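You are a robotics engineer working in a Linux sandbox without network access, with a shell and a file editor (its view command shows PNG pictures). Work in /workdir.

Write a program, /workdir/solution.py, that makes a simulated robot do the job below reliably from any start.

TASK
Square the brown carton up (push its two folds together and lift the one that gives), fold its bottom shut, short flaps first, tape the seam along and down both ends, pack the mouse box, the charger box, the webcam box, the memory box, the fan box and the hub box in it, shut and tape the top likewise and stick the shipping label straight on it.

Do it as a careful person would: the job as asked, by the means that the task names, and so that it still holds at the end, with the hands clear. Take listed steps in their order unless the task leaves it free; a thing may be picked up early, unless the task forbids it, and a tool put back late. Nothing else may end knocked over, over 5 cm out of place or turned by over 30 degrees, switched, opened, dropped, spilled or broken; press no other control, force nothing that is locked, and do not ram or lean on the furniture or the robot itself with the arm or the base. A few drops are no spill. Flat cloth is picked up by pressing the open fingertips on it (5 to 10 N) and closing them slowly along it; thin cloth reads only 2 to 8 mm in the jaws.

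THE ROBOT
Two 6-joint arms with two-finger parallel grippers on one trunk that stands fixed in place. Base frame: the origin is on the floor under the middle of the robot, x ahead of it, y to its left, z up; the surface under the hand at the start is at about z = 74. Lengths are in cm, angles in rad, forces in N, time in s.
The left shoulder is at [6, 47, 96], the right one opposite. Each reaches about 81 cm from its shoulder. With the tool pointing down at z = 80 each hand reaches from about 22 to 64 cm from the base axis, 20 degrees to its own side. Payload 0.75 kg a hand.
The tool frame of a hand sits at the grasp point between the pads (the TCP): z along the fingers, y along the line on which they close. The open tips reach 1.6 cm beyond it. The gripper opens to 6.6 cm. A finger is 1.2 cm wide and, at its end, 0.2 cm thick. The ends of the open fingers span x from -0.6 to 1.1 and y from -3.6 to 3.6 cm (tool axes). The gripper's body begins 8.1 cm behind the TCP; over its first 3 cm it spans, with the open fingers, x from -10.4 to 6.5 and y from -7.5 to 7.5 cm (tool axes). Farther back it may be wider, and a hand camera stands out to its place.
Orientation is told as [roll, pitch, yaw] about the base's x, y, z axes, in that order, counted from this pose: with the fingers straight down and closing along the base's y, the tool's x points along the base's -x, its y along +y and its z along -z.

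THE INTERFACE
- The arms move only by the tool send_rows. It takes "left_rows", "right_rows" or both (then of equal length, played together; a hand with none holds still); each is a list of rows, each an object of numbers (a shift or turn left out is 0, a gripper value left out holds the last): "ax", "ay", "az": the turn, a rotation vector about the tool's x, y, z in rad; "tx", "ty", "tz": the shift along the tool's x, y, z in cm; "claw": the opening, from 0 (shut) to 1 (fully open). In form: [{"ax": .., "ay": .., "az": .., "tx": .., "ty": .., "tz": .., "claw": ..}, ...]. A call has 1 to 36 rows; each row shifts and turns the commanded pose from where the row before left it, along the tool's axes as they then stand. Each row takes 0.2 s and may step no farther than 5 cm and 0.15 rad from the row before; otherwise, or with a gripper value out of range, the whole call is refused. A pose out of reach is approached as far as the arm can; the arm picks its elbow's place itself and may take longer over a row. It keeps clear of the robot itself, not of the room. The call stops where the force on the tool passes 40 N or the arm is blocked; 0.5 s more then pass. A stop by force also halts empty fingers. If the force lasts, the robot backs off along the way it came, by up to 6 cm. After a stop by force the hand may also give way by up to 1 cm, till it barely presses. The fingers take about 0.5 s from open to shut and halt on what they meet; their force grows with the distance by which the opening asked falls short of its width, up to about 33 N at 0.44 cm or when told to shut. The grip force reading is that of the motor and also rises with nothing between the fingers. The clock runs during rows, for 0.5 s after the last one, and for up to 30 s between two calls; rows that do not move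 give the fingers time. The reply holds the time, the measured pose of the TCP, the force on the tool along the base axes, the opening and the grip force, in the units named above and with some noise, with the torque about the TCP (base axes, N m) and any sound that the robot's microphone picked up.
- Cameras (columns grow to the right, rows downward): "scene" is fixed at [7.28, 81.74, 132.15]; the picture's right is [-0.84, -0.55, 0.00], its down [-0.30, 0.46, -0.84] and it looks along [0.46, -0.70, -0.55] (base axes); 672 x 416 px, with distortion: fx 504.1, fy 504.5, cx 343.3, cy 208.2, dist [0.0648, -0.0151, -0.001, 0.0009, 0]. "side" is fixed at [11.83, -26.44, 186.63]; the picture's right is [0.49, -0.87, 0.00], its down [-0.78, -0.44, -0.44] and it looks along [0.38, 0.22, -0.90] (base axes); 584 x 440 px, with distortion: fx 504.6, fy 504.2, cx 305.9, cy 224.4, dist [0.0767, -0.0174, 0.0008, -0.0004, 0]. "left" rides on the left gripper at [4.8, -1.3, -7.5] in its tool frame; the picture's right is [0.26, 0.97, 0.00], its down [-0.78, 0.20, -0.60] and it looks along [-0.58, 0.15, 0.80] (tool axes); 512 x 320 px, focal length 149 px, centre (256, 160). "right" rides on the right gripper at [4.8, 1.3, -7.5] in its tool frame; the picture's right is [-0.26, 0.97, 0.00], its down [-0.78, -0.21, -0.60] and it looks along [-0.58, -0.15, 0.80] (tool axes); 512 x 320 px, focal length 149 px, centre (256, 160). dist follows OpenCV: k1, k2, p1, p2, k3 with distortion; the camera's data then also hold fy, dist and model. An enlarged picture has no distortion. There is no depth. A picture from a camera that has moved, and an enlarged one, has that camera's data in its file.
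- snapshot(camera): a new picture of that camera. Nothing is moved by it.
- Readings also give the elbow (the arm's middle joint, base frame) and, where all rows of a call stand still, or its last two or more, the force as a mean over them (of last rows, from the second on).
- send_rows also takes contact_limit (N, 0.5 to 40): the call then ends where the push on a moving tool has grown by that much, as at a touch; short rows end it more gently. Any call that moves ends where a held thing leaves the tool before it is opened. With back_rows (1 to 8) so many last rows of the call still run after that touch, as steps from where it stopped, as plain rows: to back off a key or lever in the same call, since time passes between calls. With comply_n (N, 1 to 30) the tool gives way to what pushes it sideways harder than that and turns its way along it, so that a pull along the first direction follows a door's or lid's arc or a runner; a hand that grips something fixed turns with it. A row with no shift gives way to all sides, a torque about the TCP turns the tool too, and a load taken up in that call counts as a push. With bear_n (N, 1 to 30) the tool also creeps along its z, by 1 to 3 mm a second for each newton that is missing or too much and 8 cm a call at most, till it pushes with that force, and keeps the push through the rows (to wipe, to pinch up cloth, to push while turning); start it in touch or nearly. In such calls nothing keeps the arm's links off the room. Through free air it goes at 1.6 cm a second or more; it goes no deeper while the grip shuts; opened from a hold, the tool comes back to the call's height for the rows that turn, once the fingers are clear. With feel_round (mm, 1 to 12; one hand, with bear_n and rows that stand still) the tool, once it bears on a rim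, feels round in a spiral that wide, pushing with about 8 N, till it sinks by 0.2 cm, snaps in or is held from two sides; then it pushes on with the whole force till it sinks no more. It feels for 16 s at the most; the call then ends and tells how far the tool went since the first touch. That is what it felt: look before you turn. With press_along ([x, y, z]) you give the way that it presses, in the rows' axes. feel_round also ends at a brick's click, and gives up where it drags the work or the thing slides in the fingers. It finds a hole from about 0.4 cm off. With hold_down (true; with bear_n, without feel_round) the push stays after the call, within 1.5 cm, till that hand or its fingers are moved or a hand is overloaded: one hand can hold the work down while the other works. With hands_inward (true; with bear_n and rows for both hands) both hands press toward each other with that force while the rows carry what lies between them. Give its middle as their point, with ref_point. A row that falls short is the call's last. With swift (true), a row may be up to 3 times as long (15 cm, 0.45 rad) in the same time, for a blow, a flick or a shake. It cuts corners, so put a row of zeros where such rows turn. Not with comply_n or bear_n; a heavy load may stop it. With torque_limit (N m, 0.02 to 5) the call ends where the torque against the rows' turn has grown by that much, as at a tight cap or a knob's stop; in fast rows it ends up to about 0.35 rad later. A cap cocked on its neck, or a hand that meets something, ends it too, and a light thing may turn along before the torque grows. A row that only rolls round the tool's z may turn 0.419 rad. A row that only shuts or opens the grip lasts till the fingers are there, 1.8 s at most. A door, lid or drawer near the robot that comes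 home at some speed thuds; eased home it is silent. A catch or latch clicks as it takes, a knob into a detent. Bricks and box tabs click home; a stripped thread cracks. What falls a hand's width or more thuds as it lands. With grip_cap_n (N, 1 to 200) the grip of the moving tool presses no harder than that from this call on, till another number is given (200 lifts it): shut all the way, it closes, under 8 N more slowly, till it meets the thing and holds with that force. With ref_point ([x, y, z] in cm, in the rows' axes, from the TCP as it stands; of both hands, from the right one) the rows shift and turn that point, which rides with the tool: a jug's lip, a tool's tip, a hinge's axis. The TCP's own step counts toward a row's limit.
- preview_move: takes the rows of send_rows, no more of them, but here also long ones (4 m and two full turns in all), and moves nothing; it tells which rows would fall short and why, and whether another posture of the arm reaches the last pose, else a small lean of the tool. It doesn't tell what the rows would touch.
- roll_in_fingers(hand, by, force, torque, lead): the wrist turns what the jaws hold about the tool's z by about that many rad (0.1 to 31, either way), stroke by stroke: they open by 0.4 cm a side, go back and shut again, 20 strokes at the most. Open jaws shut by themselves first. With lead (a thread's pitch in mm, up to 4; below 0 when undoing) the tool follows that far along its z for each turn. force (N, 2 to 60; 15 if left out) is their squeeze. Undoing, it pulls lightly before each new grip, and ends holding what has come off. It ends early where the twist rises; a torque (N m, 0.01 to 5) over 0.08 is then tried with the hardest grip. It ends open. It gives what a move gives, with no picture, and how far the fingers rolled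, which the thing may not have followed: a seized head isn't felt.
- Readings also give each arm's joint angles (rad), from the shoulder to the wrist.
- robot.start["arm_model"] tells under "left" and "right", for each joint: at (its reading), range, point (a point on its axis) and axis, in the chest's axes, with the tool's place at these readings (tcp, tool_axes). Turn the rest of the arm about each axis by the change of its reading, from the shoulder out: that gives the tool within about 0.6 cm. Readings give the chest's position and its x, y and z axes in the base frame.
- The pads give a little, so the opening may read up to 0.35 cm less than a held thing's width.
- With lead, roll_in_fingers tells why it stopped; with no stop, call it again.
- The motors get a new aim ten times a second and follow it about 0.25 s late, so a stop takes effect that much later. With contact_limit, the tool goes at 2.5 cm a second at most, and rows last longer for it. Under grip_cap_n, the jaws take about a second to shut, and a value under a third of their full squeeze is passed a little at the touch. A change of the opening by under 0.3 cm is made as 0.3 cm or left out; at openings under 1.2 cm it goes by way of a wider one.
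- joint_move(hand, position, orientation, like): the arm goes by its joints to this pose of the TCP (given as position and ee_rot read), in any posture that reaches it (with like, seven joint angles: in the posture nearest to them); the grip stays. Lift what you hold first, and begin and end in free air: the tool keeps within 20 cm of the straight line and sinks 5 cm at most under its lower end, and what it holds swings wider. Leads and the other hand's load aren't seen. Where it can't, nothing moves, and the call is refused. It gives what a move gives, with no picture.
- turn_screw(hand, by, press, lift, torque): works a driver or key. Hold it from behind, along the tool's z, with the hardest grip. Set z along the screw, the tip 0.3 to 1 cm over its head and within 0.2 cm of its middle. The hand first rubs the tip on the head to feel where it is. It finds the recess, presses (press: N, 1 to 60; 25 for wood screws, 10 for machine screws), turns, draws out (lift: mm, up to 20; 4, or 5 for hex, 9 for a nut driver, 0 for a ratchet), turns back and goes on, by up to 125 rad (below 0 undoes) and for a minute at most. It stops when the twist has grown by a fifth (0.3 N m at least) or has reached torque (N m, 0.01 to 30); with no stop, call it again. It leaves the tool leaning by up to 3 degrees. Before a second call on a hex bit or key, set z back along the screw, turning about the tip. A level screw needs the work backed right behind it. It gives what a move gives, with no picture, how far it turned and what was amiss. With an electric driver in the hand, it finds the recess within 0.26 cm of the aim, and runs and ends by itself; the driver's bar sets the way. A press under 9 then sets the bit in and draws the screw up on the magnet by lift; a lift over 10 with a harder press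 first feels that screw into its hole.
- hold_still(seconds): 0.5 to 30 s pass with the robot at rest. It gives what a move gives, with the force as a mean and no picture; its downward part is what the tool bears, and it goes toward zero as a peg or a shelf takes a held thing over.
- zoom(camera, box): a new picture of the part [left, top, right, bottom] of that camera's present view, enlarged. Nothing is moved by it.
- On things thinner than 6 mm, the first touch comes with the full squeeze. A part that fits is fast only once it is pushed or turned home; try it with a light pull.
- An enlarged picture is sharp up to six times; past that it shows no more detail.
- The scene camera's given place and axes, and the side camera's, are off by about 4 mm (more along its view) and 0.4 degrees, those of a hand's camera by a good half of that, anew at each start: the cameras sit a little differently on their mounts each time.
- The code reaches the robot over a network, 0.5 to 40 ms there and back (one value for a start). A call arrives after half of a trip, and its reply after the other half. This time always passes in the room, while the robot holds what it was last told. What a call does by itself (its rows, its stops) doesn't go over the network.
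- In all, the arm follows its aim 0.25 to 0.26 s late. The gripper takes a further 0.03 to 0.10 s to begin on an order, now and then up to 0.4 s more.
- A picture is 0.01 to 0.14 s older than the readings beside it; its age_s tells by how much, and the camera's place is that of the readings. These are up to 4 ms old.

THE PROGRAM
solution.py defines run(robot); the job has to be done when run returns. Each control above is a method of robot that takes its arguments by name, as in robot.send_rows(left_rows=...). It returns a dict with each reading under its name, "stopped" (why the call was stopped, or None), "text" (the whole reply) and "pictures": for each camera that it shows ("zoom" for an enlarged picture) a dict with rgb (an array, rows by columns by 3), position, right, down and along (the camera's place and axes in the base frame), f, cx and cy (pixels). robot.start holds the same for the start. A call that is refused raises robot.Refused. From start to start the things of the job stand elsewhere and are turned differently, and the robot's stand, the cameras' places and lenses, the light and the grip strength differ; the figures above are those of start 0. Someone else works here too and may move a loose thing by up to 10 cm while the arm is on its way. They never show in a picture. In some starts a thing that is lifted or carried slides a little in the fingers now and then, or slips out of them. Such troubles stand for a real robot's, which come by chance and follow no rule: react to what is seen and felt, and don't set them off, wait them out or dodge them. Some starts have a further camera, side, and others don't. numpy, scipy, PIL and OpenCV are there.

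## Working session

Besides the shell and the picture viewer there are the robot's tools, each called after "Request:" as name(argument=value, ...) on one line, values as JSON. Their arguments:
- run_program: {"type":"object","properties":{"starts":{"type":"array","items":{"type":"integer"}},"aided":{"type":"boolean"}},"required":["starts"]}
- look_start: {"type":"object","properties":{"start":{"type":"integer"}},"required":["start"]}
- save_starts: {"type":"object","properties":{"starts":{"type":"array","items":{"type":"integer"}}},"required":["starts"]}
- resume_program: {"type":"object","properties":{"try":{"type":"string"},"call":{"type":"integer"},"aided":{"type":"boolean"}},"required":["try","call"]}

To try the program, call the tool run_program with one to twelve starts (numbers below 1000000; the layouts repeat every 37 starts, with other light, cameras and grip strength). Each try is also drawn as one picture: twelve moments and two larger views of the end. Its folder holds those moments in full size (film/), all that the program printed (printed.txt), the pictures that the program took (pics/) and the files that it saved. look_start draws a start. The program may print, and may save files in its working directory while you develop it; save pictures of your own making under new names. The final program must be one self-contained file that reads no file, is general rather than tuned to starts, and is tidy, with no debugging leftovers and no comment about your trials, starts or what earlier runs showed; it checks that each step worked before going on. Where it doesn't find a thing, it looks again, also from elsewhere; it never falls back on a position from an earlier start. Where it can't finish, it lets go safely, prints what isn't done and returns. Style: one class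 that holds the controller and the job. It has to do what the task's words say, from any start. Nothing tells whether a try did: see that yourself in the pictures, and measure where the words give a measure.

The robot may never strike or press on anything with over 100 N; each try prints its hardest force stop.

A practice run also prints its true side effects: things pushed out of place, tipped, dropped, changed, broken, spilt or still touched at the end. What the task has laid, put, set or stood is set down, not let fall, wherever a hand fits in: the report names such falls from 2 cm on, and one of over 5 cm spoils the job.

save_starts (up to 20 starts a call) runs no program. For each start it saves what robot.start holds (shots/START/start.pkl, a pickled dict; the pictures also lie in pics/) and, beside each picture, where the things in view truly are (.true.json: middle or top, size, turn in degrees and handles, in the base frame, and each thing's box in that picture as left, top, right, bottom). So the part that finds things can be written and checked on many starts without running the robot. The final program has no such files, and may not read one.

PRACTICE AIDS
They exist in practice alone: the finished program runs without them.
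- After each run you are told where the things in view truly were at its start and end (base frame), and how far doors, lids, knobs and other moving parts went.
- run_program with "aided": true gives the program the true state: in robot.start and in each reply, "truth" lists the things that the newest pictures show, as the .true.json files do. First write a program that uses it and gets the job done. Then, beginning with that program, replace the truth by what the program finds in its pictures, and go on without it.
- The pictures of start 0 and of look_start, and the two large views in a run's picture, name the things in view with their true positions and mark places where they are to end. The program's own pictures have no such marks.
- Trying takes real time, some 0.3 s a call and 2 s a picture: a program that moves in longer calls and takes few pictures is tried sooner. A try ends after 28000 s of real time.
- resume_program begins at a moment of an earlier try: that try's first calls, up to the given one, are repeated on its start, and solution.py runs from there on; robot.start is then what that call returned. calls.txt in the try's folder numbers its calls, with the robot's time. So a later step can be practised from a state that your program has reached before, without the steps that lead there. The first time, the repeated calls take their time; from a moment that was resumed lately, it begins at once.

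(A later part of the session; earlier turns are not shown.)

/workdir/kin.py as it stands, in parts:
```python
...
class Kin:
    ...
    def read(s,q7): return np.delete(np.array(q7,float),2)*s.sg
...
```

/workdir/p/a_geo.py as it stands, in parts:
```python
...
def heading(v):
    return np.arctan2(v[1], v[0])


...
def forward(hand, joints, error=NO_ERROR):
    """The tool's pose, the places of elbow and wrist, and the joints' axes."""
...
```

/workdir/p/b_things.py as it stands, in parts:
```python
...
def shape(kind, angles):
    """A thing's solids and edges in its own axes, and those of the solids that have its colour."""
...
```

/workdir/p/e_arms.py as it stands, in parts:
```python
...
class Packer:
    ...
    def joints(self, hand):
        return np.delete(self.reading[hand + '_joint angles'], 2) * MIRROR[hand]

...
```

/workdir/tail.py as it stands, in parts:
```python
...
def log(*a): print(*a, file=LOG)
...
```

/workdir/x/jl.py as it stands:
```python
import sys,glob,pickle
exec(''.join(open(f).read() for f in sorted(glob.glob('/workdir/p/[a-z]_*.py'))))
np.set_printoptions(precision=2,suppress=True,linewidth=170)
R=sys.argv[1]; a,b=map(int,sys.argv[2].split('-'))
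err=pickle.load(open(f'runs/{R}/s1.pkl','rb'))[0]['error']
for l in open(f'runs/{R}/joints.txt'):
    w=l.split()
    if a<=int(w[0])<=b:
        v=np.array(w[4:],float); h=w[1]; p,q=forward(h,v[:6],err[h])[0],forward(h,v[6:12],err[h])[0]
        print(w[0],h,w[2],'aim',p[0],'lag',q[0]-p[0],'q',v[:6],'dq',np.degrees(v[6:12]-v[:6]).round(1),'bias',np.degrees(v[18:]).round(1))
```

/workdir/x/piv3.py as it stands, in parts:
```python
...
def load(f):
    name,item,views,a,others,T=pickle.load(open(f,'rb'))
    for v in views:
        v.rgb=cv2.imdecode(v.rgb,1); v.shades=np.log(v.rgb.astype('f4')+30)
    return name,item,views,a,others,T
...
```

```bash
cd /workdir && sed -n '105,256p' runs/122_start347/log.txt | grep -v "heard\|spot gun" | sed 's/ba[btw]=[^ ]* //g; s/fr[bt]=[^ ]* //g; s/\(le\|ri\)[btw]=[^ ]* //g' | cut -c1-190; sed -n '37,61p' runs/122_start347/log.txt | grep "gauge" | cut -c1-190
```

```text
STEP 16 shut and tape the top  call 680 t 957 real 841
   686 spot carton crate [37.85 -6.03 79.2 ] yaw -0.1 [  0.  88.  88. -88. -90.] q0.87 c0.68 moved 0.0 | err [-0.17 -0.08  0.  ] -0.1 | hover:1271 close_long_flaps:1782 tape_seam:2047
   695 spot carton crate [38.17 -6.16 79.2 ] yaw 0.1 [ 0. 90. 90. 90. 90.] q0.89 c0.58 moved 0.3 | err [-0.11 -0.11  0.  ] 0.1 | close_long_flaps:1787 tape_seam:2047
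   702 spot carton crate [38.16 -6.19 79.2 ] yaw 0.3 [ 1. 90. 90. 90. 90.] q0.91 c0.56 moved 0.0 | err [-0.27 -0.14  0.  ] 0.3 | check_seam:1798 close_long_flaps:1794 tape_seam:2047
  STOPPED 715 stopped in row 6 (right hand): the held thing left the tool; the commanded pose is now the measured one
ERROR 16 715 RuntimeError('the arm stopped short (stopped in row 6 (right hand): the held thing left the tool; the commanded pose is now the measured one)') ['tape_seam:2048', 'take_gun:1945
RECOVER 715
   729 spot carton crate [37.82 -4.79 79.2 ] yaw -4.9 [ 1. 88. 88. 28. 31.] q0.92 c0.51 moved 1.4 | err [-0.25 -0.1   0.  ] 0.1 | recover:2212 recover:2347 <genexpr>:2231
STEP 16 shut and tape the top  call 729 t 1021 real 904
   735 spot carton crate [37.81 -4.8  79.2 ] yaw -4.9 [ 1. 88. 88. 28. 31.] q0.87 c0.52 moved 0.0 | err [-0.26 -0.1   0.  ] 0.1 | hover:1271 close_long_flaps:1782 tape_seam:2047
   741 spot carton crate [37.88 -4.72 79.2 ] yaw -4.8 [ 1. 90. 90. 90. 90.] q0.93 c0.63 moved 0.1 | err [-0.17 -0.02  0.  ] 0.2 | close_long_flaps:1787 tape_seam:2047
   748 spot carton crate [37.86 -4.81 79.2 ] yaw -5.0 [ 1. 90. 90. 90. 90.] q0.90 c0.63 moved 0.1 | err [-0.23 -0.12  0.  ] 0.0 | check_seam:1798 close_long_flaps:1794 tape_seam:2047
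   764 gauge gun slid [ 0.08  0.16 -0.12] [0.5 1.6 0.8] w 2.18 | err [-0.1  -0.15 -0.14] 0.7 tilt 92 | gauge_gun:1960 tape_seam:2050
   766 spot carton crate [37.87 -4.88 79.2 ] yaw -5.0 [ 1. 90. 90. 90. 90.] q0.91 c0.52 moved 0.1 | err [-0.32 -0.08  0.  ] 0.0 | tape_seam:2051
   778 gauge gun slid [0.42 0.22 0.07] [0.4 0.2 1.2] w 2.62 | err [-0.13 -0.18 -0.16] 0.7 tilt 90 | gauge_gun:1960 tape_end:2007 tape_seam:2052
   784 gauge gun slid [ 0.19  0.   -0.07] [-0.7  0.4  0.9] w 2.18 | err [-0.16 -0.14 -0.07] -0.1 tilt 91 | gauge_gun:1960 tape_end:2015 tape_seam:2052
   802 gauge gun slid [ 0.63 -0.04 -0.34] [-1.1  2.3  2. ] w 2.75 | err [-0.05 -0.17 -0.01] -0.7 tilt 90 | gauge_gun:1960 tape_end:2007 tape_seam:2064
   808 gauge gun slid [-0.01  0.15 -0.12] [-0.9  1.2  1.9] w 2.88 | err [-0.08 -0.19 -0.16] 0.3 tilt 91 | gauge_gun:1960 tape_end:2007 tape_seam:2064
   814 gauge gun slid [ 0.    0.22 -0.  ] [-0.5  0.1  2.1] w 2.94 | err [-0.11 -0.15 -0.21] -0.5 tilt 91 | gauge_gun:1960 tape_end:2007 tape_seam:2064
   820 gauge gun slid [0.1  0.12 0.08] [ 1.5 -0.4  1.1] w 2.56 | err [-0.14 -0.17 -0.13] -0.5 tilt 93 | gauge_gun:1960 tape_end:2015 tape_seam:2064
   827 gauge gun slid [ 0.28  0.18 -0.04] [ 0.   0.7 -0.4] w 2.18 | err [-0.19 -0.13 -0.21] -0.6 tilt 91 | gauge_gun:1960 put_gun_back:1965 tape_seam:2068
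   836 spot carton crate [37.84 -3.89 79.2 ] yaw -5.7 [ 1. 90. 90. 90. 90.] q0.73 c0.54 moved 1.0 | err [-0.24 -0.08  0.  ] 0.3 | tape_seam:2070
   tape [0.18 0.19 0.21 0.44 0.39 0.03 0.35 0.35 0.34 0.35 0.34 0.34 0.34 0.34 0.35 0.36 0.37]
ERROR 16 846 RuntimeError('the tape does not run all along the seam and down both ends') ['tape_seam:2071', 'check_tape:2331', 'check_tape:2043']
RECOVER 846
   855 spot carton crate [37.84 -3.89 79.2 ] yaw -5.6 [ 1. 90. 90. 90. 90.] q0.72 c0.52 moved 0.0 | err [-0.24 -0.08  0.  ] 0.4  | recover:2212 recover:2347 <genexpr>:2231
STEP 16 shut and tape the top  call 855 t 1202 real 1028
   861 spot carton crate [37.78 -3.86 79.2 ] yaw -5.7 [ 1. 90. 90. 90. 90.] q0.69 c0.62 moved 0.1 | err [-0.31 -0.05  0.  ] 0.3 | hover:1271 close_long_flaps:1782 tape_seam:2047
   869 spot carton crate [37.88 -3.84 79.2 ] yaw -5.6 [ 1. 90. 90. 90. 90.] q0.71 c0.56 moved 0.1 | err [-0.18 -0.04  0.  ] 0.4 | close_long_flaps:1787 tape_seam:2047
   888 gauge gun slid [ 0.08  0.14 -0.08] [0.5 1.7 1. ] w 2.18 | err [-0.07 -0.11 -0.05] 1.0 tilt 92 | gauge_gun:1960 tape_seam:2050
   890 spot carton crate [37.81 -4.07 79.2 ] yaw -5.7 [ 1. 90. 90. 90. 90.] q0.78 c0.49 moved 0.2 | err [-0.37 -0.16  0.  ] 0.3 | tape_seam:2051
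   902 gauge gun slid [0.44 0.13 0.08] [0.8 0.1 0.9] w 2.69 | err [-0.07 -0.18 -0.1 ] 1.3 tilt 90 | gauge_gun:1960 tape_end:2007 tape_seam:2052
   908 gauge gun slid [ 0.34  0.01 -0.15] [-0.9  0.9  1.1] w 2.18 | err [-0.25 -0.12 -0.07] 1.1 tilt 91 | gauge_gun:1960 tape_end:2015 tape_seam:2052
   926 gauge gun slid [ 0.71  0.02 -0.4 ] [-2.4  2.6  2.1] w 2.82 | err [ 0.02 -0.12 -0.04] -0.6 tilt 90 | gauge_gun:1960 tape_end:2007 tape_seam:2064
   932 gauge gun slid [-0.07  0.11 -0.13] [-0.4  0.6  1.5] w 2.88 | err [-0.13 -0.14 -0.23] -0.7 tilt 90 | gauge_gun:1960 tape_end:2007 tape_seam:2064
   938 gauge gun slid [-0.12  0.24 -0.02] [-0.2  0.6  2.1] w 2.94 | err [-0.13 -0.15 -0.21] 0.3 tilt 90 | gauge_gun:1960 tape_end:2007 tape_seam:2064
   944 gauge gun slid [-0.43  0.23  0.03] [ 2.5 -0.5  0.2] w 2.18 | err [-0.04 -0.16 -0.15] 0.4 tilt 92 | gauge_gun:1960 tape_end:2015 tape_seam:2064
   951 gauge gun slid [-0.25  0.08  0.07] [-0.1  0.3  0.8] w 2.18 | err [-0.22 -0.15 -0.17] 0.5 tilt 90 | gauge_gun:1960 put_gun_back:1965 tape_seam:2068
   959 spot carton crate [38.03 -3.41 79.2 ] yaw -5.9 [ 1. 90. 90. 90. 90.] q0.72 c0.51 moved 0.7 | err [-0.28 -0.1   0.  ] 0.1 | tape_seam:2070
   tape [0.18 0.19 0.21 0.45 0.41 0.03 0.35 0.35 0.34 0.34 0.34 0.34 0.34 0.35 0.36 0.36 0.38]
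ERROR 16 969 RuntimeError('the tape does not run all along the seam and down both ends') ['tape_seam:2071', 'check_tape:2331', 'check_tape:2043']
RECOVER 969
   978 spot carton crate [38.05 -3.42 79.2 ] yaw -6.0 [ 1. 90. 90. 90. 90.] q0.73 c0.56 moved 0.0 | err [-0.28 -0.1   0.  ] -0.0  | recover:2212 recover:2347 <genexpr>:2231
STEP 16 shut and tape the top  call 978 t 1378 real 1137
   984 spot carton crate [37.99 -3.38 79.2 ] yaw -6.0 [ 1. 90. 90. 90. 90.] q0.70 c0.58 moved 0.1 | err [-0.34 -0.07  0.  ] 0.0 | hover:1271 close_long_flaps:1782 tape_seam:2047
   991 spot carton crate [38.05 -3.38 79.2 ] yaw -5.9 [ 1. 90. 90. 90. 90.] q0.70 c0.55 moved 0.1 | err [-0.26 -0.07  0.  ] 0.1 | close_long_flaps:1787 tape_seam:2047
   1011 gauge gun slid [ 0.07  0.08 -0.04] [0.3 1.1 1.1] w 2.18 | err [-0.17 -0.11 -0.02] 0.4 tilt 91 | gauge_gun:1960 tape_seam:2050
   1013 spot carton crate [38.01 -3.58 79.2 ] yaw -6.2 [ 1. 90. 90. 90. 90.] q0.78 c0.51 moved 0.2 | err [-0.35 -0.16  0.  ] -0.2 | tape_seam:2051
   1025 gauge gun slid [0.46 0.13 0.03] [0.3 0.4 0.7] w 2.66 | err [-0.12 -0.21 -0.14] 1.8 tilt 90 | gauge_gun:1960 tape_end:2007 tape_seam:2052
   1031 gauge gun slid [ 0.25  0.01 -0.14] [-0.4  0.4  1.1] w 2.18 | err [-0.17 -0.11 -0.04] 0.5 tilt 91 | gauge_gun:1960 tape_end:2015 tape_seam:2052
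   1049 gauge gun slid [ 1.13 -0.06 -0.27] [-1.8  2.1  1.4] w 2.78 | err [-0.03 -0.12 -0.11] -0.6 tilt 91 | gauge_gun:1960 tape_end:2007 tape_seam:2064
   1055 gauge gun slid [ 0.03  0.1  -0.18] [-0.4  1.1  1.7] w 2.88 | err [-0.1  -0.15 -0.35] -0.5 tilt 90 | gauge_gun:1960 tape_end:2007 tape_seam:2064
ERROR 16 1058 RuntimeError('the roller finds no hold on the end of the carton') ['tape_seam:2064', 'tape_end:2004']
RECOVER 1058
   1067 gauge gun slid [-0.55  0.17  0.15] [1.5 0.5 0.3] w 2.34 | err [-0.2  -0.2  -0.14] -0.4 tilt 91 | gauge_gun:1960 put_gun_back:1965 free_hand:2169
   1078 spot carton crate [38.33 -3.59 79.2 ] yaw -5.6 [ 1. 90. 90. 90. 90.] q0.72 c0.55 moved 0.3 | err [-0.24 -0.09  0.  ] 0.4 | recover:2212 recover:2347 <genexpr>:2231
STEP 16 shut and tape the top  call 1078 t 1515 real 1228
   1084 spot carton crate [38.29 -3.57 79.2 ] yaw -5.6 [ 1. 90. 90. 90. 90.] q0.68 c0.61 moved 0.1 | err [-0.28 -0.06  0.  ] 0.4 | hover:1271 close_long_flaps:1782 tape_seam:2047
   1091 spot carton crate [38.37 -3.57 79.2 ] yaw -5.3 [ 1. 90. 90. 90. 90.] q0.71 c0.57 moved 0.1 | err [-0.17 -0.06  0.  ] 0.7 | close_long_flaps:1787 tape_seam:2047
   1111 gauge gun slid [ 0.14  0.07 -0.08] [0.9 1.6 1.4] w 2.18 | err [-0.13 -0.17 -0.04] -0.1 tilt 92 | gauge_gun:1960 tape_seam:2050
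   1113 spot carton crate [38.28 -3.74 79.2 ] yaw -5.8 [ 1. 90. 90. 90. 90.] q0.79 c0.46 moved 0.2 | err [-0.42 -0.13  0.  ] 0.2 | tape_seam:2051
   1125 gauge gun slid [ 0.37  0.11 -0.01] [0.6 0.3 1. ] w 2.69 | err [-0.1  -0.13 -0.12] 1.2 tilt 90 | gauge_gun:1960 tape_end:2007 tape_seam:2052
   1131 gauge gun slid [ 0.24  0.07 -0.  ] [-0.8  0.4  1.1] w 2.18 | err [-0.2  -0.13 -0.15] 0.3 tilt 91 | gauge_gun:1960 tape_end:2015 tape_seam:2052
   1148 gauge gun slid [ 1.31 -0.17 -0.28] [-1.2  1.7  0. ] w 2.69 | err [-0.15 -0.2  -0.09] -0.5 tilt 90 | gauge_gun:1960 tape_end:2007 tape_seam:2064
   1154 gauge gun slid [ 0.16  0.11 -0.18] [-1.1  1.   1.7] w 2.88 | err [-0.07 -0.15 -0.32] -0.8 tilt 90 | gauge_gun:1960 tape_end:2007 tape_seam:2064
ERROR 16 1157 RuntimeError('the roller finds no hold on the end of the carton') ['tape_seam:2064', 'tape_end:2004']
RECOVER 1157
   1167 gauge gun slid [-0.35  0.05  0.21] [ 1.4 -0.3 -0.8] w 2.30 | err [-0.18 -0.22 -0.07] -0.6 tilt 90 | gauge_gun:1960 put_gun_back:1965 free_hand:2169
   1178 spot carton crate [38.53 -3.77 79.2 ] yaw -5.2 [ 1. 90. 90. 90. 90.] q0.74 c0.53 moved 0.3 | err [-0.28 -0.06  0.  ] -0.2 | recover:2212 recover:2347 <genexpr>:2231
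STEP 16 shut and tape the top  call 1178 t 1654 real 1328
   1184 spot carton crate [38.49 -3.73 79.2 ] yaw -5.3 [ 1. 90. 90. 90. 90.] q0.68 c0.58 moved 0.0 | err [-0.33 -0.03  0.  ] -0.3 | hover:1271 close_long_flaps:1782 tape_seam:2047
   1192 spot carton crate [38.56 -3.73 79.2 ] yaw -5.0 [ 1. 90. 90. 90. 90.] q0.70 c0.62 moved 0.1 | err [-0.23 -0.03  0.  ] 0.0 | close_long_flaps:1787 tape_seam:2047
   1213 gauge gun slid [ 0.11  0.03 -0.05] [0.4 1.9 1.2] w 2.18 | err [-0.16 -0.17 -0.13] 1.0 tilt 92 | gauge_gun:1960 tape_seam:2050
   1215 spot carton crate [38.5  -3.93 79.2 ] yaw -5.3 [ 1. 90. 90. 90. 90.] q0.79 c0.49 moved 0.2 | err [-0.34 -0.13  0.  ] -0.3 | tape_seam:2051
   1228 gauge gun slid [0.32 0.16 0.01] [0.2 0.3 1.1] w 2.59 | err [-0.12 -0.13 -0.14] 1.7 tilt 90 | gauge_gun:1960 tape_end:2007 tape_seam:2052
   1234 gauge gun slid [ 0.35  0.04 -0.13] [-0.7  0.8  1.3] w 2.18 | err [-0.15 -0.15 -0.17] 0.0 tilt 91 | gauge_gun:1960 tape_end:2015 tape_seam:2052
   1251 gauge gun slid [ 1.35 -0.04 -0.17] [-1.6  1.   0.7] w 2.75 | err [-0.11 -0.16 -0.11] -0.3 tilt 90 | gauge_gun:1960 tape_end:2007 tape_seam:2064
   1257 gauge gun slid [ 0.07  0.12 -0.09] [-0.5  0.7  2.9] w 2.88 | err [-0.05 -0.11 -0.18] 0.2 tilt 89 | gauge_gun:1960 tape_end:2007 tape_seam:2064
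   1263 gauge gun slid [-0.02  0.21 -0.04] [-0.5  0.1  2.1] w 2.91 | err [-0.09 -0.13 -0.27] -0.7 tilt 90 | gauge_gun:1960 tape_end:2007 tape_seam:2064
   1269 gauge gun slid [0.07 0.18 0.05] [1.4 0.2 1.3] w 2.59 | err [-0.22 -0.17 -0.11] 0.1 tilt 92 | gauge_gun:1960 tape_end:2015 tape_seam:2064
   1276 gauge gun slid [ 0.25  0.18 -0.1 ] [-0.1  1.4 -0.3] w 2.18 | err [-0.16 -0.2  -0.25] -1.0 tilt 92 | gauge_gun:1960 put_gun_back:1965 tape_seam:2068
   1285 spot carton crate [38.6  -2.84 79.2 ] yaw -5.1 [ 1. 90. 90. 90. 90.] q0.73 c0.50 moved 1.1 | err [-0.2  -0.04  0.  ] -0.1 | tape_seam:2070
   tape [0.13 0.17 0.19 0.44 0.4  0.38 0.35 0.35 0.35 0.35 0.34 0.34 0.34 0.35 0.35 0.36 0.37]
STEP 17 peel the label off  call 1295 t 1823 real 1454
   277 gauge gun slid [ 0.18  0.08 -0.08] [0.4 1.5 0.9] w 2.18 | err [-0.14 -0.19 -0.04] 0.3 tilt 92 | gauge_gun:1960 tape_seam:2050
   291 gauge gun slid [ 0.32  0.16 -0.06] [-0.2  1.1  1.1] w 2.62 | err [-0.16 -0.13 -0.17] -0.1 tilt 91 | gauge_gun:1960 tape_end:2007 tape_seam:2052
   297 gauge gun slid [ 0.28 -0.01  0.01] [-0.3  0.4  0.6] w 2.18 | err [-0.18 -0.2  -0.13] -0.7 tilt 92 | gauge_gun:1960 tape_end:2015 tape_seam:2052
   315 gauge gun slid [ 0.59 -0.01 -0.14] [-1.   0.4  2. ] w 2.82 | err [-0.17 -0.2  -0.16] 0.2 tilt 90 | gauge_gun:1960 tape_end:2007 tape_seam:2064
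   321 gauge gun slid [-0.02  0.14  0.04] [ 0.2 -0.1  1.4] w 2.82 | err [-0.14 -0.16 -0.07] -0.3 tilt 91 | gauge_gun:1960 tape_end:2015 tape_seam:2064
   328 gauge gun slid [ 0.38  0.24 -0.15] [0.2 1.7 0.4] w 2.18 | err [-0.16 -0.21 -0.06] 0.0 tilt 92 | gauge_gun:1960 put_gun_back:1965 tape_seam:2068
```

```bash
cd /workdir && sed -n '/def hanging_place/,/def roll(/p' p/g_job.py; sed -n '/^def rolling/,/^def [a-z_]*(/p' p/d_poses.py; grep -n "AT_HANDLE\|ROUND_HANDLE\|^ROLLER" p/[abd]_*.py
```

```text
    def hanging_place(self):
        return compose((self.tape_place + vec(0, -20, 93), np.eye(3)), rolling(9, 0, 10))

    def rearing_way(self, homes, order):
        """The way of the held gun up from its place (order 1) or down to it (-1).

        It is the one that has most room and does not overtax the shoulder, at the first place that has any.
        """
        others, at_handle = np.vstack([PLATFORM, self.solids('gun')]), inverse(self.arm[RIGHT].grasp)
        points = np.vstack([lattice(shape('gun', ())[0], 3), hand_points(at_handle, 2)])

        def way_along(home, swing, length, angle):
            """From that swing on, it swings no more than the wrist needs."""
            way, pull = [home], -length * mix(AHEAD, ACROSS, angle)
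            for share, rise in (.2, 0), (.4, 0), (.6, 0), (.8, 0), (1, 0), (1, 4), (1, 9):
                for swing in np.arange(swing, 2, .1):
                    pose = compose(home, reared(share * pull + rise * UP, 1.1 * share + .015 * rise, swing))
                    if backward(RIGHT, compose(pose, at_handle), self.error[RIGHT], margin=.1) is not None:
                        break
                way.append(pose)
            return way + [self.hanging_place()]

        def merit(way):
            tools = [compose(pose, at_handle) for pose in way]
            if not self.track(RIGHT, filled(tools[::order]), self.arm[RIGHT].wish):
                return -99
            levers = [norm((np.array([place - WRIST_TO_TOOL * axes[:, 2], place]) - SHOULDER[RIGHT])[:, :2])
                      for place, axes in tools]
            room = min(gap_between(place + points @ axes.T, others) for place, axes in filled(way)[2:])
            return min(room, 2) - .3 * max(0, np.max(np.dot(levers, (1.53, .85))) - 125)

        for home in homes:
            pulls = itertools.product((0, -.15, -.3), (14, 18, 22, 26, 30), (0, .15, -.15, .3, .45))
            way = max((way_along(home, *pull) for pull in pulls), key=merit)
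            if merit(way) > -99:
                return way[::order]
        raise RuntimeError('there is no way for the tape gun')

    def grip_gun(self, load):
        left_at = self.things['gun'].pose
        frame = self.close_in(RIGHT, 'gun', AT_HANDLE, ROUND_HANDLE, 5)
        if norm(frame[0] - left_at[0]) > 2.5:
            self.gun_home = frame
        self.move({RIGHT: [AT_HANDLE]}, 6, frame)
        self.settle(RIGHT, within=.3)
        self.grip(RIGHT, 0)
        self.handle_width = self.width(RIGHT)
        if abs(self.handle_width - 2.1) > .3:
            raise RuntimeError('the tape gun is not in the fingers')
        self.hold(RIGHT, 'gun', load)

    def let_go_of_gun(self, pose):
        self.release(RIGHT, ROUND_HANDLE)
        self.things['gun'].pose = pose
        self.move({RIGHT: [shifted(self.aim(RIGHT), 12 * UP)]})
        self.find('gun', [RIGHT])

    def slide_gun_home(self):
        for _ in range(3):
            if apart(self.things['gun'].pose, self.gun_home) < 1:
                return
            self.grip_gun(0)
            self.move_gun([self.gun_home], 4)
            self.let_go_of_gun(self.gun_home)
        if apart(self.things['gun'].pose, self.gun_home) > 2:
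            raise RuntimeError('the tape gun does not come to its place')

    def take_gun(self):
        """Takes the gun by its handle and rears it up, so that it hangs from the fingers."""
        self.grip_gun(4.4)
        self.move_gun(self.rearing_way([self.things['gun'].pose], 1)[1:], 8)

    def move_gun(self, poses, speed, frame=(np.zeros(3), np.eye(3))):
        self.move({RIGHT: [self.holding(RIGHT, pose) for pose in poses]}, speed, frame)

    def gauge_gun(self, side=-1):
        """Looks how the gun sits.

        It has twisted away from the end that it last pressed on, by as much as the jaws have opened.
        """
        arm = self.arm[RIGHT]
        twist = np.interp(self.width(RIGHT) - self.handle_width, (0, .23, .45, .7, 1.1),
                          np.radians((0, 10, 17, 24, 32)))
        arm.grasp = compose((0 * UP, turn(UP * (-side * twist - heading(-arm.grasp[1][:, 0])))), arm.grasp)
        self.things['gun'].pose = compose(self.at(RIGHT), arm.grasp)
        self.gauge(RIGHT, vec(1, .15, .5, .04, .12, .04))

    def put_gun_back(self):
        """Lays the gun down at its place, or a little short of that if it has slid too far in the fingers."""
        self.move_gun([self.hanging_place()], 10)
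        self.gauge_gun()
        way = self.rearing_way([compose(self.gun_home, (-short * AHEAD, np.eye(3))) for short in (0, 2, 4)], -1)
        self.move_gun(way, 8)
        self.let_go_of_gun(way[-1])

    def roll(self, speed, *steps):
def rolling(along, height, tilt, skew=0.):
    """The tape gun, hanging with its roller over the seam; the skew sets in as it tilts back."""
    axes = turn(UP * skew * max(0, tilt - 10) / 50) @ axes_from(-ACROSS, mix(-UP, AHEAD, np.radians(tilt)))
    return vec(along, 0, LID + height) - axes @ ROLLER, axes


def reared(pull, pitch, swing):
p/d_poses.py:96:AT_HANDLE = vec(-4.8, -1.7, 0), DOWNWARD
p/d_poses.py:97:ROUND_HANDLE = 3.8
```

```bash
cd /workdir && ./build state=/workdir/runs/122_start347/e715.pkl from=16 to=17 pre=rec0 v=1 film=795 rad=17 stop=822; python3 x/jl.py 122_start347 793-820 | grep right | cut -c1-175;  python3 x/jl.py 122_start347 306-320 | grep right | cut -c1-175
```

```text
793 right settle aim [ 9.3  -4.92 94.7 ] lag [-0.03 -0.03 -0.07] q [ 1.37  0.24  2.57  2.89  1.24 -0.9 ] dq [-0.1  0.3  0.  -0.2  0.5  0.1] bias [-0.1  0.1  0.2 -0.5 -0.3 -1.2
794 right move aim [10.7  -5.04 94.7 ] lag [-0.42  0.03 -0.01] q [ 1.3   0.25  2.57  2.83  1.24 -0.88] dq [ 0.4  0.1 -0.  -0.4  0.2  0.5] bias [-0.1  0.1  0.2 -0.4 -0.3 -1.1]
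795 right move aim [10.84 -5.06 94.7 ] lag [-0.44  0.09  0.04] q [ 1.3   0.25  2.57  2.82  1.24 -1.02] dq [ 0.2  0.2 -0.2 -1.   0.4  2.1] bias [-0.1  0.1  0.2 -0.3 -0.2 -0.9]
796 right move aim [10.93 -5.07 94.7 ] lag [-0.53  0.15  0.07] q [ 1.29  0.25  2.56  2.82  1.24 -1.11] dq [ 0.4  0.4 -0.3 -0.7  0.7  2.7] bias [-0.1  0.1  0.2 -0.3 -0.2 -0.8]
797 right move aim [11.   -5.07 94.7 ] lag [-0.67  0.15 -0.04] q [ 1.29  0.25  2.56  2.81  1.24 -1.18] dq [ 0.6  0.5 -0.3 -0.8  0.6  3.2] bias [-0.1  0.1  0.1 -0.3 -0.2 -0.7]
798 right move aim [11.05 -5.08 94.7 ] lag [-0.81  0.16 -0.07] q [ 1.29  0.25  2.56  2.81  1.24 -1.22] dq [ 0.6  0.5 -0.3 -1.2  0.5  3.9] bias [-0.   0.1  0.1 -0.2 -0.2 -0.6]
799 right move aim [11.09 -5.08 94.7 ] lag [-0.84  0.16 -0.07] q [ 1.29  0.25  2.56  2.81  1.24 -1.26] dq [ 0.7  0.5 -0.3 -1.1  0.5  4. ] bias [-0.   0.1  0.1 -0.2 -0.2 -0.6]
803 right move aim [11.09 -5.08 96.97] lag [-0.81  0.19 -0.17] q [ 1.29  0.15  2.56  2.8   1.15 -1.22] dq [ 0.7  0.4 -0.3 -1.1 -0.1  3.2] bias [-0.   0.   0.1 -0.2 -0.1 -0.5]
804 right move aim [11.09 -5.08 92.81] lag [-0.74  0.21  0.39] q [ 1.29  0.33  2.56  2.82  1.31 -1.29] dq [ 0.6 -0.3 -0.3 -1.   0.1  3.3] bias [-0.   0.   0.1 -0.2 -0.1 -0.4]
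805 right move aim [11.17 -5.09 92.81] lag [-1.02  0.18  0.18] q [ 1.28  0.33  2.56  2.81  1.31 -1.37] dq [ 0.9  0.2 -0.3 -1.2  0.6  5.4] bias [-0.   0.   0.1 -0.1 -0.1 -0.3]
809 right move aim [11.17 -5.09 97.07] lag [-1.08  0.   -0.3 ] q [ 1.28  0.14  2.56  2.79  1.14 -1.3 ] dq [ 1.   0.2  0.1 -1.1 -0.   4.3] bias [-0.   0.   0.1 -0.1 -0.1 -0.3]
810 right move aim [11.17 -5.09 92.89] lag [-0.91  0.26  0.39] q [ 1.28  0.33  2.56  2.81  1.31 -1.37] dq [ 1.  -0.1 -0.4 -0.7  0.4  4.4] bias [-0.   0.   0.  -0.1 -0.1 -0.2]
811 right move aim [11.21 -5.09 92.89] lag [-1.17  0.3   0.18] q [ 1.28  0.33  2.56  2.81  1.31 -1.41] dq [ 1.2  0.3 -0.5 -1.   0.5  6. ] bias [-0.   0.   0.  -0.1 -0.  -0.2]
815 right move aim [11.21 -5.09 97.05] lag [-1.31  0.07 -0.38] q [ 1.28  0.15  2.56  2.79  1.14 -1.34] dq [ 1.2  0.6  0.  -1.3  0.3  4.7] bias [-0.   0.   0.  -0.1 -0.  -0.1]
816 right move aim [11.21 -5.09 92.49] lag [-1.13  0.27  0.43] q [ 1.28  0.35  2.56  2.81  1.33 -1.42] dq [ 1.2 -0.  -0.4 -0.8  0.7  4.8] bias [-0.   0.   0.  -0.  -0.  -0.1]
817 right move aim [ 9.3  -4.92 95.99] lag [0.26 0.11 0.09] q [ 1.37  0.19  2.57  2.89  1.18 -0.88] dq [-0.3  0.2 -0.3 -0.   0.4  0.5] bias [-0.  0.  0. -0. -0. -0.]
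306 right settle aim [  8.62  -7.82 102.89] lag [-0.04 -0.04 -0.05] q [ 1.39 -0.18  2.63  2.88  0.88 -0.81] dq [-0.1  0.1  0.1 -0.3  0.2 -0. ] bias [-0.1  0.2  0.2 -0.5 -0.4 -
307 right move aim [ 10.02  -7.81 102.89] lag [-0.27 -0.11  0.09] q [ 1.32 -0.17  2.62  2.79  0.89 -0.75] dq [ 0.3 -0.3  0.2 -0.1  0.1  0.5] bias [-0.1  0.2  0.2 -0.4 -0.4 -1.
308 right move aim [ 10.17  -7.81 102.89] lag [-0.39  0.01  0.03] q [ 1.31 -0.17  2.62  2.78  0.89 -0.9 ] dq [ 0.4  0.1  0.1 -0.2  0.5  1.8] bias [-0.1  0.1  0.1 -0.3 -0.3 -1.
309 right move aim [ 10.27  -7.81 102.89] lag [-0.38  0.    0.03] q [ 1.3  -0.17  2.62  2.77  0.89 -0.99] dq [0.6 0.1 0.1 0.3 0.4 2. ] bias [-0.1  0.1  0.1 -0.3 -0.3 -0.8]
310 right move aim [ 10.34  -7.81 102.89] lag [-0.47  0.03  0.13] q [ 1.3  -0.17  2.62  2.77  0.89 -1.06] dq [ 0.6  0.   0.  -0.   0.5  3. ] bias [-0.   0.1  0.1 -0.3 -0.2 -0.
311 right move aim [ 10.37  -7.81 102.89] lag [-0.57  0.02  0.1 ] q [ 1.3  -0.17  2.62  2.77  0.9  -1.09] dq [ 0.6  0.   0.1 -0.4  0.5  3.9] bias [-0.   0.1  0.1 -0.3 -0.2 -0.
312 right move aim [ 10.41  -7.81 102.89] lag [-0.58  0.02  0.15] q [ 1.3  -0.17  2.62  2.76  0.9  -1.13] dq [ 0.7 -0.   0.1 -0.2  0.6  3.8] bias [-0.   0.1  0.1 -0.2 -0.2 -0.
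316 right move aim [ 10.41  -7.81 105.38] lag [-0.4   0.03 -0.14] q [ 1.3  -0.26  2.58  2.72  0.78 -1.06] dq [0.7 0.1 0.2 0.4 0.1 3.1] bias [-0.   0.1  0.1 -0.2 -0.2 -0.6]
317 right move aim [ 10.41  -7.81 101.59] lag [-0.5  -0.    0.26] q [ 1.3  -0.12  2.63  2.78  0.96 -1.16] dq [ 0.7 -0.4  0.  -0.   0.1  3.1] bias [-0.   0.1  0.1 -0.2 -0.1 -0.
318 right move aim [  8.62  -7.82 105.09] lag [-0.01  0.02  0.21] q [ 1.39 -0.26  2.6   2.85  0.77 -0.76] dq [ 0.3 -0.   0.   1.1  0.4  0. ] bias [-0.   0.   0.  -0.1 -0.1 -0.
```

Request:
resume_program(try="122_start347", call=715, aided=true)

```text
start 347: the program ran to its end; ended at 1152 s after 142 calls; force stops 0; side effects: none; picture: runs/125_start347/film.png
truly, at the start (base frame, cm): mouse box middle [38.3, 47.8, 75.9], turned 64.0 degrees; brown carton inside top [42.6, 4.0, 82.3], turned -83.0 degrees; charger box middle [60.6, 35.9, 75.7], turned -113.0 degrees; webcam box middle [57.0, 26.3, 76.3], turned -121.0 degrees; memory box middle [46.4, 36.6, 75.0], turned 88.0 degrees; fan box middle [43.7, 20.8, 75.2], turned -85.0 degrees; hub box middle [35.7, 27.0, 75.2], turned -25.0 degrees; shipping label middle [59.3, -50.2, 81.5], turned -117.0 degrees; brown carton left bottom flap middle [38.0, 6.5, 74.8], turned to 0.0 degrees (shut 90.0, open 0.0); brown carton back bottom flap middle [39.8, -12.5, 75.1], turned to 0.0 degrees (shut 90.0, open 0.0); brown carton left wall middle [46.7, 7.5, 74.8], turned to 2.0 degrees (shut 90.0, open 0.0); brown carton front bottom flap middle [37.9, 3.4, 74.2], turned to 0.0 degrees (shut 90.0, open 0.0); brown carton right bottom flap middle [40.5, -15.4, 74.5], turned to -0.0 degrees (shut 90.0, open 0.0); brown carton left top flap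 middle [55.4, 8.4, 74.8], turned to 0.0 degrees (shut 90.0, open 0.0); brown carton back wall middle [48.8, -11.4, 75.1], turned to 178.0 degrees (shut 90.0, open 0.0); brown carton front top flap middle [56.1, 5.5, 74.2], turned to 0.0 degrees (shut 90.0, open 0.0)
truly, at the end (base frame, cm): brown carton middle [36.9, -11.9, 79.2], turned 174.0 degrees; mouse box middle [37.4, -6.9, 76.2], turned 173.0 degrees; brown carton inside top [37.8, -3.8, 74.8], turned 174.0 degrees; charger box middle [37.7, -6.4, 79.8], turned -7.0 degrees; webcam box middle [38.9, 1.4, 77.0], turned -99.0 degrees; memory box middle [31.5, -4.8, 75.7], turned 173.0 degrees; fan box middle [44.5, -8.6, 75.9], turned -6.0 degrees; hub box middle [44.1, -1.2, 75.9], turned 175.0 degrees; shipping label middle [59.3, -50.2, 81.5], turned -117.0 degrees; red tape gun middle [43.4, -31.6, 76.9], turned -7.0 degrees; brown carton front top flap middle [37.4, -7.9, 84.3], turned to 90.2 degrees (shut 90.0, open 0.0); brown carton front bottom flap middle [37.4, -7.9, 74.2], turned to 90.0 degrees (shut 90.0, open 0.0); brown carton left top flap middle [45.1, -4.5, 83.9], turned to 90.0 degrees (shut 90.0, open 0.0); brown carton right top flap middle [30.9, -3.1, 83.9], turned to 90.0 degrees (shut 90.0, open 0.0); brown carton left wall middle [49.1, -5.1, 79.2], turned to 91.1 degrees (shut 90.0, open 0.0); brown carton left bottom flap middle [45.1, -4.5, 74.5], turned to 89.7 degrees (shut 90.0, open 0.0)
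truly, parts that move: brown carton left bottom flap turns from 90 (shut) to 0 (open) degrees: 0 at the start, 0 to 142.2 on the way, 89.7 at the end; brown carton back bottom flap turns from 90 (shut) to 0 (open) degrees: 0 at the start, -3.1 to 90.3 on the way, 90 at the end; brown carton left wall turns from 90 (shut) to 0 (open) degrees: 2 at the start, 2 to 135 on the way, 91.1 at the end; brown carton front bottom flap turns from 90 (shut) to 0 (open) degrees: 0 at the start, -0.9 to 90.3 on the way, 90 at the end; brown carton right bottom flap turns from 90 (shut) to 0 (open) degrees: -0 at the start, -0 to 142.4 on the way, 89.7 at the end; brown carton left top flap turns from 90 (shut) to 0 (open) degrees: 0 at the start, 0 to 144.3 on the way, 90 at the end; brown carton back wall turns from 90 (shut) to 0 (open) degrees: 178 at the start, 45 to 178 on the way, 88.9 at the end; brown carton front top flap turns from 90 (shut) to 0 (open) degrees: 0 at the start, -151.4 to 90.3 on the way, 90.2 at the end
```

```bash
cd /workdir && tail -36 runs/125_start347/log.txt | cut -c1-150; ls runs/125_start347/*.jpg | tail -22
```

```text
    788 heard: rip
    . 788 t1094 l [36.9  1.7 85.3] lag[ 0.4 -0.4  1.9] F[-8.  9. 17.] w0.00 tape_seam:2069
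    789 heard: rip, rip, rip
    . 789 t1099 r [ 27.2  -3.8 105.7] lag[ 0.1 -0.   1.7] F[4. 4. 2.] w2.18 T-0.11 h1.2 roll:1989 tape_seam:2071
    . 790 t1102 r [ 22.2  -3.4 106. ] lag[ 0.  -0.   0.1] F[ 4.  5. -6.] w2.18 T0.14 h1.5 roll:1989 tape_seam:2073
    . 791 t1103 r [ 15.5  -3.  103.4] lag[0.  0.  0.3] F[ 0.  0. -0.] w2.18 T0.26 h0.7 roll:1989 tape_seam:2074
    . 792 t1106 r [ 9.4 -4.4 95.3] lag[0.1 0.1 0.5] F[ 1.  1. -0.] w2.18 T0.34 h-2.4 roll:1989 tape_end:2005 tape_seam:2075
    . 793 t1107 r [ 9.2 -4.5 94.8] lag[-0.1  0.  -0. ] F[-1.  1. -2.] w2.18 T0.41 h-2.5 settle:1031 tape_end:2006 tape_seam:2075
    . 794 t1108 r [10.3 -4.6 94.7] lag[-0.4  0.  -0.1] F[-3. -4. -1.] w2.18 T0.50 h-2.7 tape_end:2009 tape_seam:2075
    795 heard: rip
    . 795 t1109 r [10.4 -4.6 94.8] lag[-0.5  0.1  0. ] F[-4. -4. -1.] w2.40 T0.75 h-0.5 tape_end:2017 tape_seam:2075
    . 796 t1110 r [10.3 -4.6 94.8] lag[-0.6  0.1  0. ] F[-6. -3. -2.] w2.53 T0.93 h1.0 tape_end:2017 tape_seam:2075
    . 797 t1111 r [10.3 -4.5 94.8] lag[-0.8  0.2  0.1] F[-6. -4. -3.] w2.66 T1.09 h2.1 tape_end:2017 tape_seam:2075
    . 798 t1112 r [10.3 -4.5 94.8] lag[-0.8  0.2  0.1] F[-5. -2. -3.] w2.72 T1.17 h2.7 tape_end:2017 tape_seam:2075
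    . 799 t1113 r [10.3 -4.5 94.9] lag[-0.9  0.2  0.1] F[-8. -2. -0.] w2.82 T1.28 h3.2 tape_end:2017 tape_seam:2075
   802 gauge gun slid [ 0.71  0.07 -0.32] [-1.6  1.9  1.9] w 2.82 | err [-0.07 -0.15 -0.19] -0.2 tilt 90 | gauge_gun:1971 tape_end:2018 tape_seam:2075
    803 heard: rip
    . 803 t1116 r [10.3 -4.5 97.2] lag[-0.8  0.2 -0.2] F[ -6.   0. -11.] w2.82 T1.34 h-1.1 tape_end:2021 tape_seam:2075
    804 heard: rip, rip
    . 804 t1120 r [10.4 -4.5 93.8] lag[-0.7  0.2  0.4] F[-7. -3.  0.] w2.82 T1.04 h-4.6 tape_end:2021 tape_seam:2075
    . 805 t1122 r [ 9.5 -4.6 96.9] lag[ 0.2 -0.   0. ] F[ 1.  4. -9.] w2.62 T0.18 h-5.9 tape_end:2025 tape_seam:2075
   808 gauge gun slid [0.03 0.19 0.01] [0.3 0.1 2. ] w 2.62 | err [-0.04 -0.21 -0.03] -0.5 tilt 91 | gauge_gun:1971 tape_end:2026 tape_seam:2075
    809 heard: snap
    . 809 t1127 r [ 17.2  -3.  114.2] lag[-0.1  0.1  0.2] F[ 1.  1. -8.] w2.46 T0.24 h9.2 roll:1989 tape_seam:2076
    . 810 t1128 l [37.5 12.6 93.1] lag[ 0.2 -0.  -0.3] F[ 5. -3. -2.] w0.00 tape_seam:2077
    . 811 t1131 r [ 44.4 -21.5 110.4] lag[-0.  -0.1  0.4] F[-5.  0. -4.] w2.18 T-0.08 h12.2 tape_seam:2078
    . 812 t1133 r [ 46.5 -26.  119.4] lag[-0.1 -0.1  0.3] F[-3.  0. -6.] w2.18 T0.26 h14.1 put_gun_back:1975 tape_seam:2079
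   815 gauge gun slid [ 0.3   0.2  -0.06] [ 0.1  0.9 -0.1] w 2.18 | err [-0.1  -0.16 -0.14] -1.8 tilt 91 | gauge_gun:1971 put_gun_back:1976 tape_seam:
    . 817 t1144 r [ 36.5 -32.5  77.1] lag[0.1 0.  0.4] F[0. 0. 0.] w2.18 T-0.04 h-7.1 put_gun_back:1978 tape_seam:2079
    . 818 t1146 r [ 36.4 -32.6  76.9] lag[-0.  -0.   0.2] F[ 1. -0.  2.] w3.78 grip:1001 release:1009 let_go_of_gun:1938
    . 819 t1148 r [ 36.3 -32.6  88.8] lag[-0.1 -0.1  0. ] F[-0. -0. -4.] w3.78 let_go_of_gun:1940 put_gun_back:1979 tape_seam:2079
   822 spot gun gun [ 43.27 -31.54  76.9 ] yaw -6.7 q0.94 c0.39 moved 0.1 | err [-0.13  0.06  0.  ] 0.3 tilt 0 | let_go_of_gun:1941 put_gun_back:1979 
   824 spot carton crate [37.72 -3.93 79.2 ] yaw -6.3 [ 1. 90. 90. 90. 90.] q0.72 c0.63 moved 0.9 | err [-0.26 -0.11  0.  ] -0.3 bab=90 bat=90 baw=89 
    . 825 t1152 l [ 28.2  53.9 106.8] lag[0.  0.1 0.1] F[ 1. -0. -3.] w0.00 travel:1153 park:1168 check_tape:2038
stopped as asked
END call 825 t 1152 real 610
runs/125_start347/f0784_held.jpg
runs/125_start347/f0795_film.jpg
runs/125_start347/f0796_film.jpg
runs/125_start347/f0797_film.jpg
runs/125_start347/f0798_film.jpg
runs/125_start347/f0799_film.jpg
runs/125_start347/f0802_held.jpg
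runs/125_start347/f0803_film.jpg
runs/125_start347/f0804_film.jpg
runs/125_start347/f0805_film.jpg
runs/125_start347/f0808_held.jpg
runs/125_start347/f0809_film.jpg
runs/125_start347/f0810_film.jpg
runs/125_start347/f0811_film.jpg
runs/125_start347/f0812_film.jpg
runs/125_start347/f0815_held.jpg
runs/125_start347/f0817_film.jpg
runs/125_start347/f0818_film.jpg
runs/125_start347/f0819_film.jpg
runs/125_start347/f0822_gun.jpg
runs/125_start347/f0824_carton.jpg
runs/125_start347/f0825_film.jpg
```

```bash
cd /workdir && cat > x/skew.py <<'E'
import sys,glob,pickle,re
exec(''.join(open(f).read() for f in sorted(glob.glob('/workdir/p/[a-z]_*.py'))))
np.set_printoptions(precision=2,suppress=True,linewidth=170)
rows=[]
for d in sorted(sum((glob.glob('runs/%s_start*'%r) for r in sys.argv[1:]),[])):
    try: L=open(d+'/log.txt').read(); err=pickle.load(open(sorted(glob.glob(d+'/s*.pkl'))[-1],'rb'))[0]['error']; J=[l.split() for l in open(d+'/joints.txt')]
    except Exception: continue
    for part in L.split('STEP ')[1:]:
        if 'and tape the' not in part[:40]: continue
        c=re.findall(r'spot carton \w+ \[(.*?)\] yaw (\S+).*\| tape_seam:\d+\n',part)
        g=re.findall(r'(\d+) gauge gun slid \[(.*?)\] \[(.*?)\] w (\S+).*tape_end:(\d+) tape_seam:(\d+)',part)
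        if not c or not g: continue
        last=max(int(x[5]) for x in g); near=[x for x in g if int(x[5])==last]
        if len({x[5] for x in g})<2: continue
        first=int(near[0][0]); tries=sum(x[4]==near[0][4] for x in near)
        w=[w for w in J if w[1]=='right' and int(w[0])<first][-1]; v=np.array(w[4:],float); q=forward('right',v[6:12],err['right'])[0]
        z=q[1][:,2]; yaw=float(c[0][1]); sk=np.degrees(heading(z))-90-yaw
        rips=sum(l.count('rip') for l in re.findall(r'(\d+ heard.*)',part) if first<int(l.split()[0])<first+3)
        t=re.findall(r'tape \[(.*?)\]',part); t=np.array(t[0].split(),float)[3:6] if t else None
        rows.append((sk,d[5:],part[:2],np.array(c[0][0].split(),float)[:2],yaw,np.degrees(np.arcsin(z[2])),near[0][3],near[0][1],near[0][2],tries,rips,t))
rows.sort(key=lambda r:r[0]); print(len(rows))
for i,r in enumerate(rows):
    if i%12==0 or r[9]>1 or i>len(rows)-14: print('skew %.1f %s %s c%s yaw %.1f zup %.1f w %s slid[%s] [%s] tries %d rips %d %s'%r)
E
python3 x/skew.py 11? 12? 10?; python3 - <<'E'
import cv2,numpy as np,glob
ims=[cv2.imread('/workdir/runs/'+f) for f in ('122_start347/f0802_held.jpg','122_start347/f0814_held.jpg','125_start347/f0802_held.jpg')]
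w=max(i.shape[1] for i in ims)
cv2.imwrite('/workdir/v/m.png',np.vstack([np.pad(i,((0,0),(0,w-i.shape[1]),(0,0))) for i in ims]))
E
```

```text
119
skew 1.4 116_start322 5  c[37.98 -6.42] yaw -0.4 zup -1.4 w 2.48 slid[ 0.3  -0.06  0.25] [ 0.6 -3.3 -0.1] tries 1 rips 3 [0.4  0.39 0.38]
skew 2.1 113_start305 5  c[37.9  -4.04] yaw 0.2 zup -0.9 w 2.42 slid[ 0.38 -0.07  0.17] [ 0.8 -2.2 -0.2] tries 1 rips 3 [0.4  0.39 0.39]
skew 2.3 116_start323 5  c[38.12 -5.97] yaw -0.2 zup -2.2 w 2.86 slid[ 0.67 -0.03  0.05] [-1.9 -1.6  0.4] tries 2 rips 1 [0.39 0.38 0.38]
skew 2.6 122_start338 16 c[37.93 -5.67] yaw -0.1 zup -3.5 w 2.53 slid[ 0.41 -0.09  0.1 ] [ 0.5 -1.9  0.1] tries 1 rips 3 [0.42 0.39 0.37]
skew 2.9 118_start331 16 c[37.88 -5.55] yaw 0.3 zup -0.8 w 2.72 slid[ 0.06 -0.11  0.08] [-0.7 -1.9  0.7] tries 1 rips 3 [0.41 0.39 0.36]
skew 3.2 113_start305 16 c[38.27 -3.07] yaw 0.6 zup -0.8 w 2.42 slid[-0.06 -0.25  0.18] [ 1.3 -1.8 -1.2] tries 1 rips 3 [0.41 0.37 0.33]
skew 3.5 122_start342 16 c[38.16 -4.18] yaw 0.2 zup -1.3 w 2.51 slid[-0.38 -0.1   0.14] [ 0.8 -1.4 -0.5] tries 1 rips 3 [0.4  0.36 0.34]
skew 3.7 121_start333 16 c[37.69 -4.06] yaw 0.3 zup -0.7 w 2.48 slid[ 0.38 -0.11  0.12] [ 0.4 -2.1 -0.1] tries 2 rips 2 [0.4  0.36 0.34]
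skew 3.8 118_start332 16 c[37.84 -5.92] yaw 0.3 zup -0.6 w 2.38 slid[0.15 0.02 0.18] [-0.   0.5 -1.3] tries 1 rips 3 [0.43 0.38 0.36]
skew 4.3 110_start214 16 c[37.53 -6.14] yaw 0.9 zup -2.4 w 2.59 slid[0.5  0.2  0.12] [ 0.3 -1.4  0.9] tries 1 rips 3 [0.41 0.36 0.34]
skew 4.4 113_start309 16 c[37.78 -5.58] yaw 0.1 zup -2.4 w 2.58 slid[ 0.38 -0.1   0.1 ] [-0.  -0.4 -0.7] tries 2 rips 2 [0.39 0.37 0.35]
skew 4.7 110_start278 16 c[37.94 -5.19] yaw -0.1 zup -1.6 w 2.49 slid[-0.    0.04  0.25] [-1.2 -2.4  0.8] tries 1 rips 4 [0.38 0.34 0.32]
skew 5.4 119_start326 5  c[37.45 -5.79] yaw -0.5 zup 0.6 w 2.44 slid[0.17 0.02 0.06] [ 1.9 -1.4 -0.2] tries 2 rips 2 [0.36 0.36 0.36]
skew 5.5 110_start215 16 c[37.51 -4.25] yaw -0.6 zup -2.9 w 2.90 slid[ 0.62 -0.1  -0.22] [-1.4 -0.6  2.6] tries 1 rips 3 [0.4  0.36 0.33]
skew 5.5 113_start310 5  c[37.6  -4.24] yaw -3.3 zup -2.1 w 2.87 slid[ 0.63 -0.09 -0.2 ] [-1.8  1.6  1.2] tries 1 rips 3 [0.38 0.37 0.37]
skew 5.6 116_start312 16 c[38.55 -6.01] yaw 0.1 zup 0.0 w 2.47 slid[ 0.19 -0.06  0.15] [ 0.9 -1.4  0.2] tries 1 rips 3 [0.38 0.34 0.33]
skew 6.3 119_start326 16 c[37.88 -4.67] yaw -0.1 zup -2.4 w 2.44 slid[-0.04  0.03 -0.02] [ 0.1 -0.5 -0.2] tries 1 rips 3 [0.38 0.34 0.33]
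skew 7.2 110_start252 5  c[37.71 -5.83] yaw -0.7 zup 2.6 w 2.60 slid[ 0.45 -0.23 -0.  ] [ 0.8 -1.1 -1.3] tries 1 rips 3 [0.38 0.37 0.37]
skew 7.4 122_start347 16 c[38.5  -3.93] yaw -5.3 zup -1.8 w 2.75 slid[ 1.35 -0.04 -0.17] [-1.6  1.   0.7] tries 3 rips 3 [0.44 0.4  0.38]
skew 7.5 116_start313 16 c[37.26 -4.3 ] yaw -4.6 zup 0.2 w 2.57 slid[ 0.57 -0.07  0.21] [ 1.1 -0.3  0.1] tries 1 rips 3 [0.4  0.36 0.33]
skew 8.5 125_start347 16 c[37.89 -4.87] yaw -4.9 zup -1.1 w 2.82 slid[ 0.71  0.07 -0.32] [-1.6  1.9  1.9] tries 1 rips 3 None
skew 9.2 122_start347 16 c[38.28 -3.74] yaw -5.8 zup -1.2 w 2.69 slid[ 1.31 -0.17 -0.28] [-1.2  1.7  0. ] tries 2 rips 3 None
skew 9.6 122_start347 16 c[37.87 -4.88] yaw -5.0 zup -1.2 w 2.75 slid[ 0.63 -0.04 -0.34] [-1.1  2.3  2. ] tries 3 rips 0 [0.44 0.39 0.03]
skew 10.2 122_start347 16 c[38.01 -3.58] yaw -6.2 zup -0.4 w 2.78 slid[ 1.13 -0.06 -0.27] [-1.8  2.1  1.4] tries 2 rips 1 None
skew 10.3 122_start347 16 c[37.81 -4.07] yaw -5.7 zup -1.1 w 2.82 slid[ 0.71  0.02 -0.4 ] [-2.4  2.6  2.1] tries 3 rips 0 [0.45 0.41 0.03]
```

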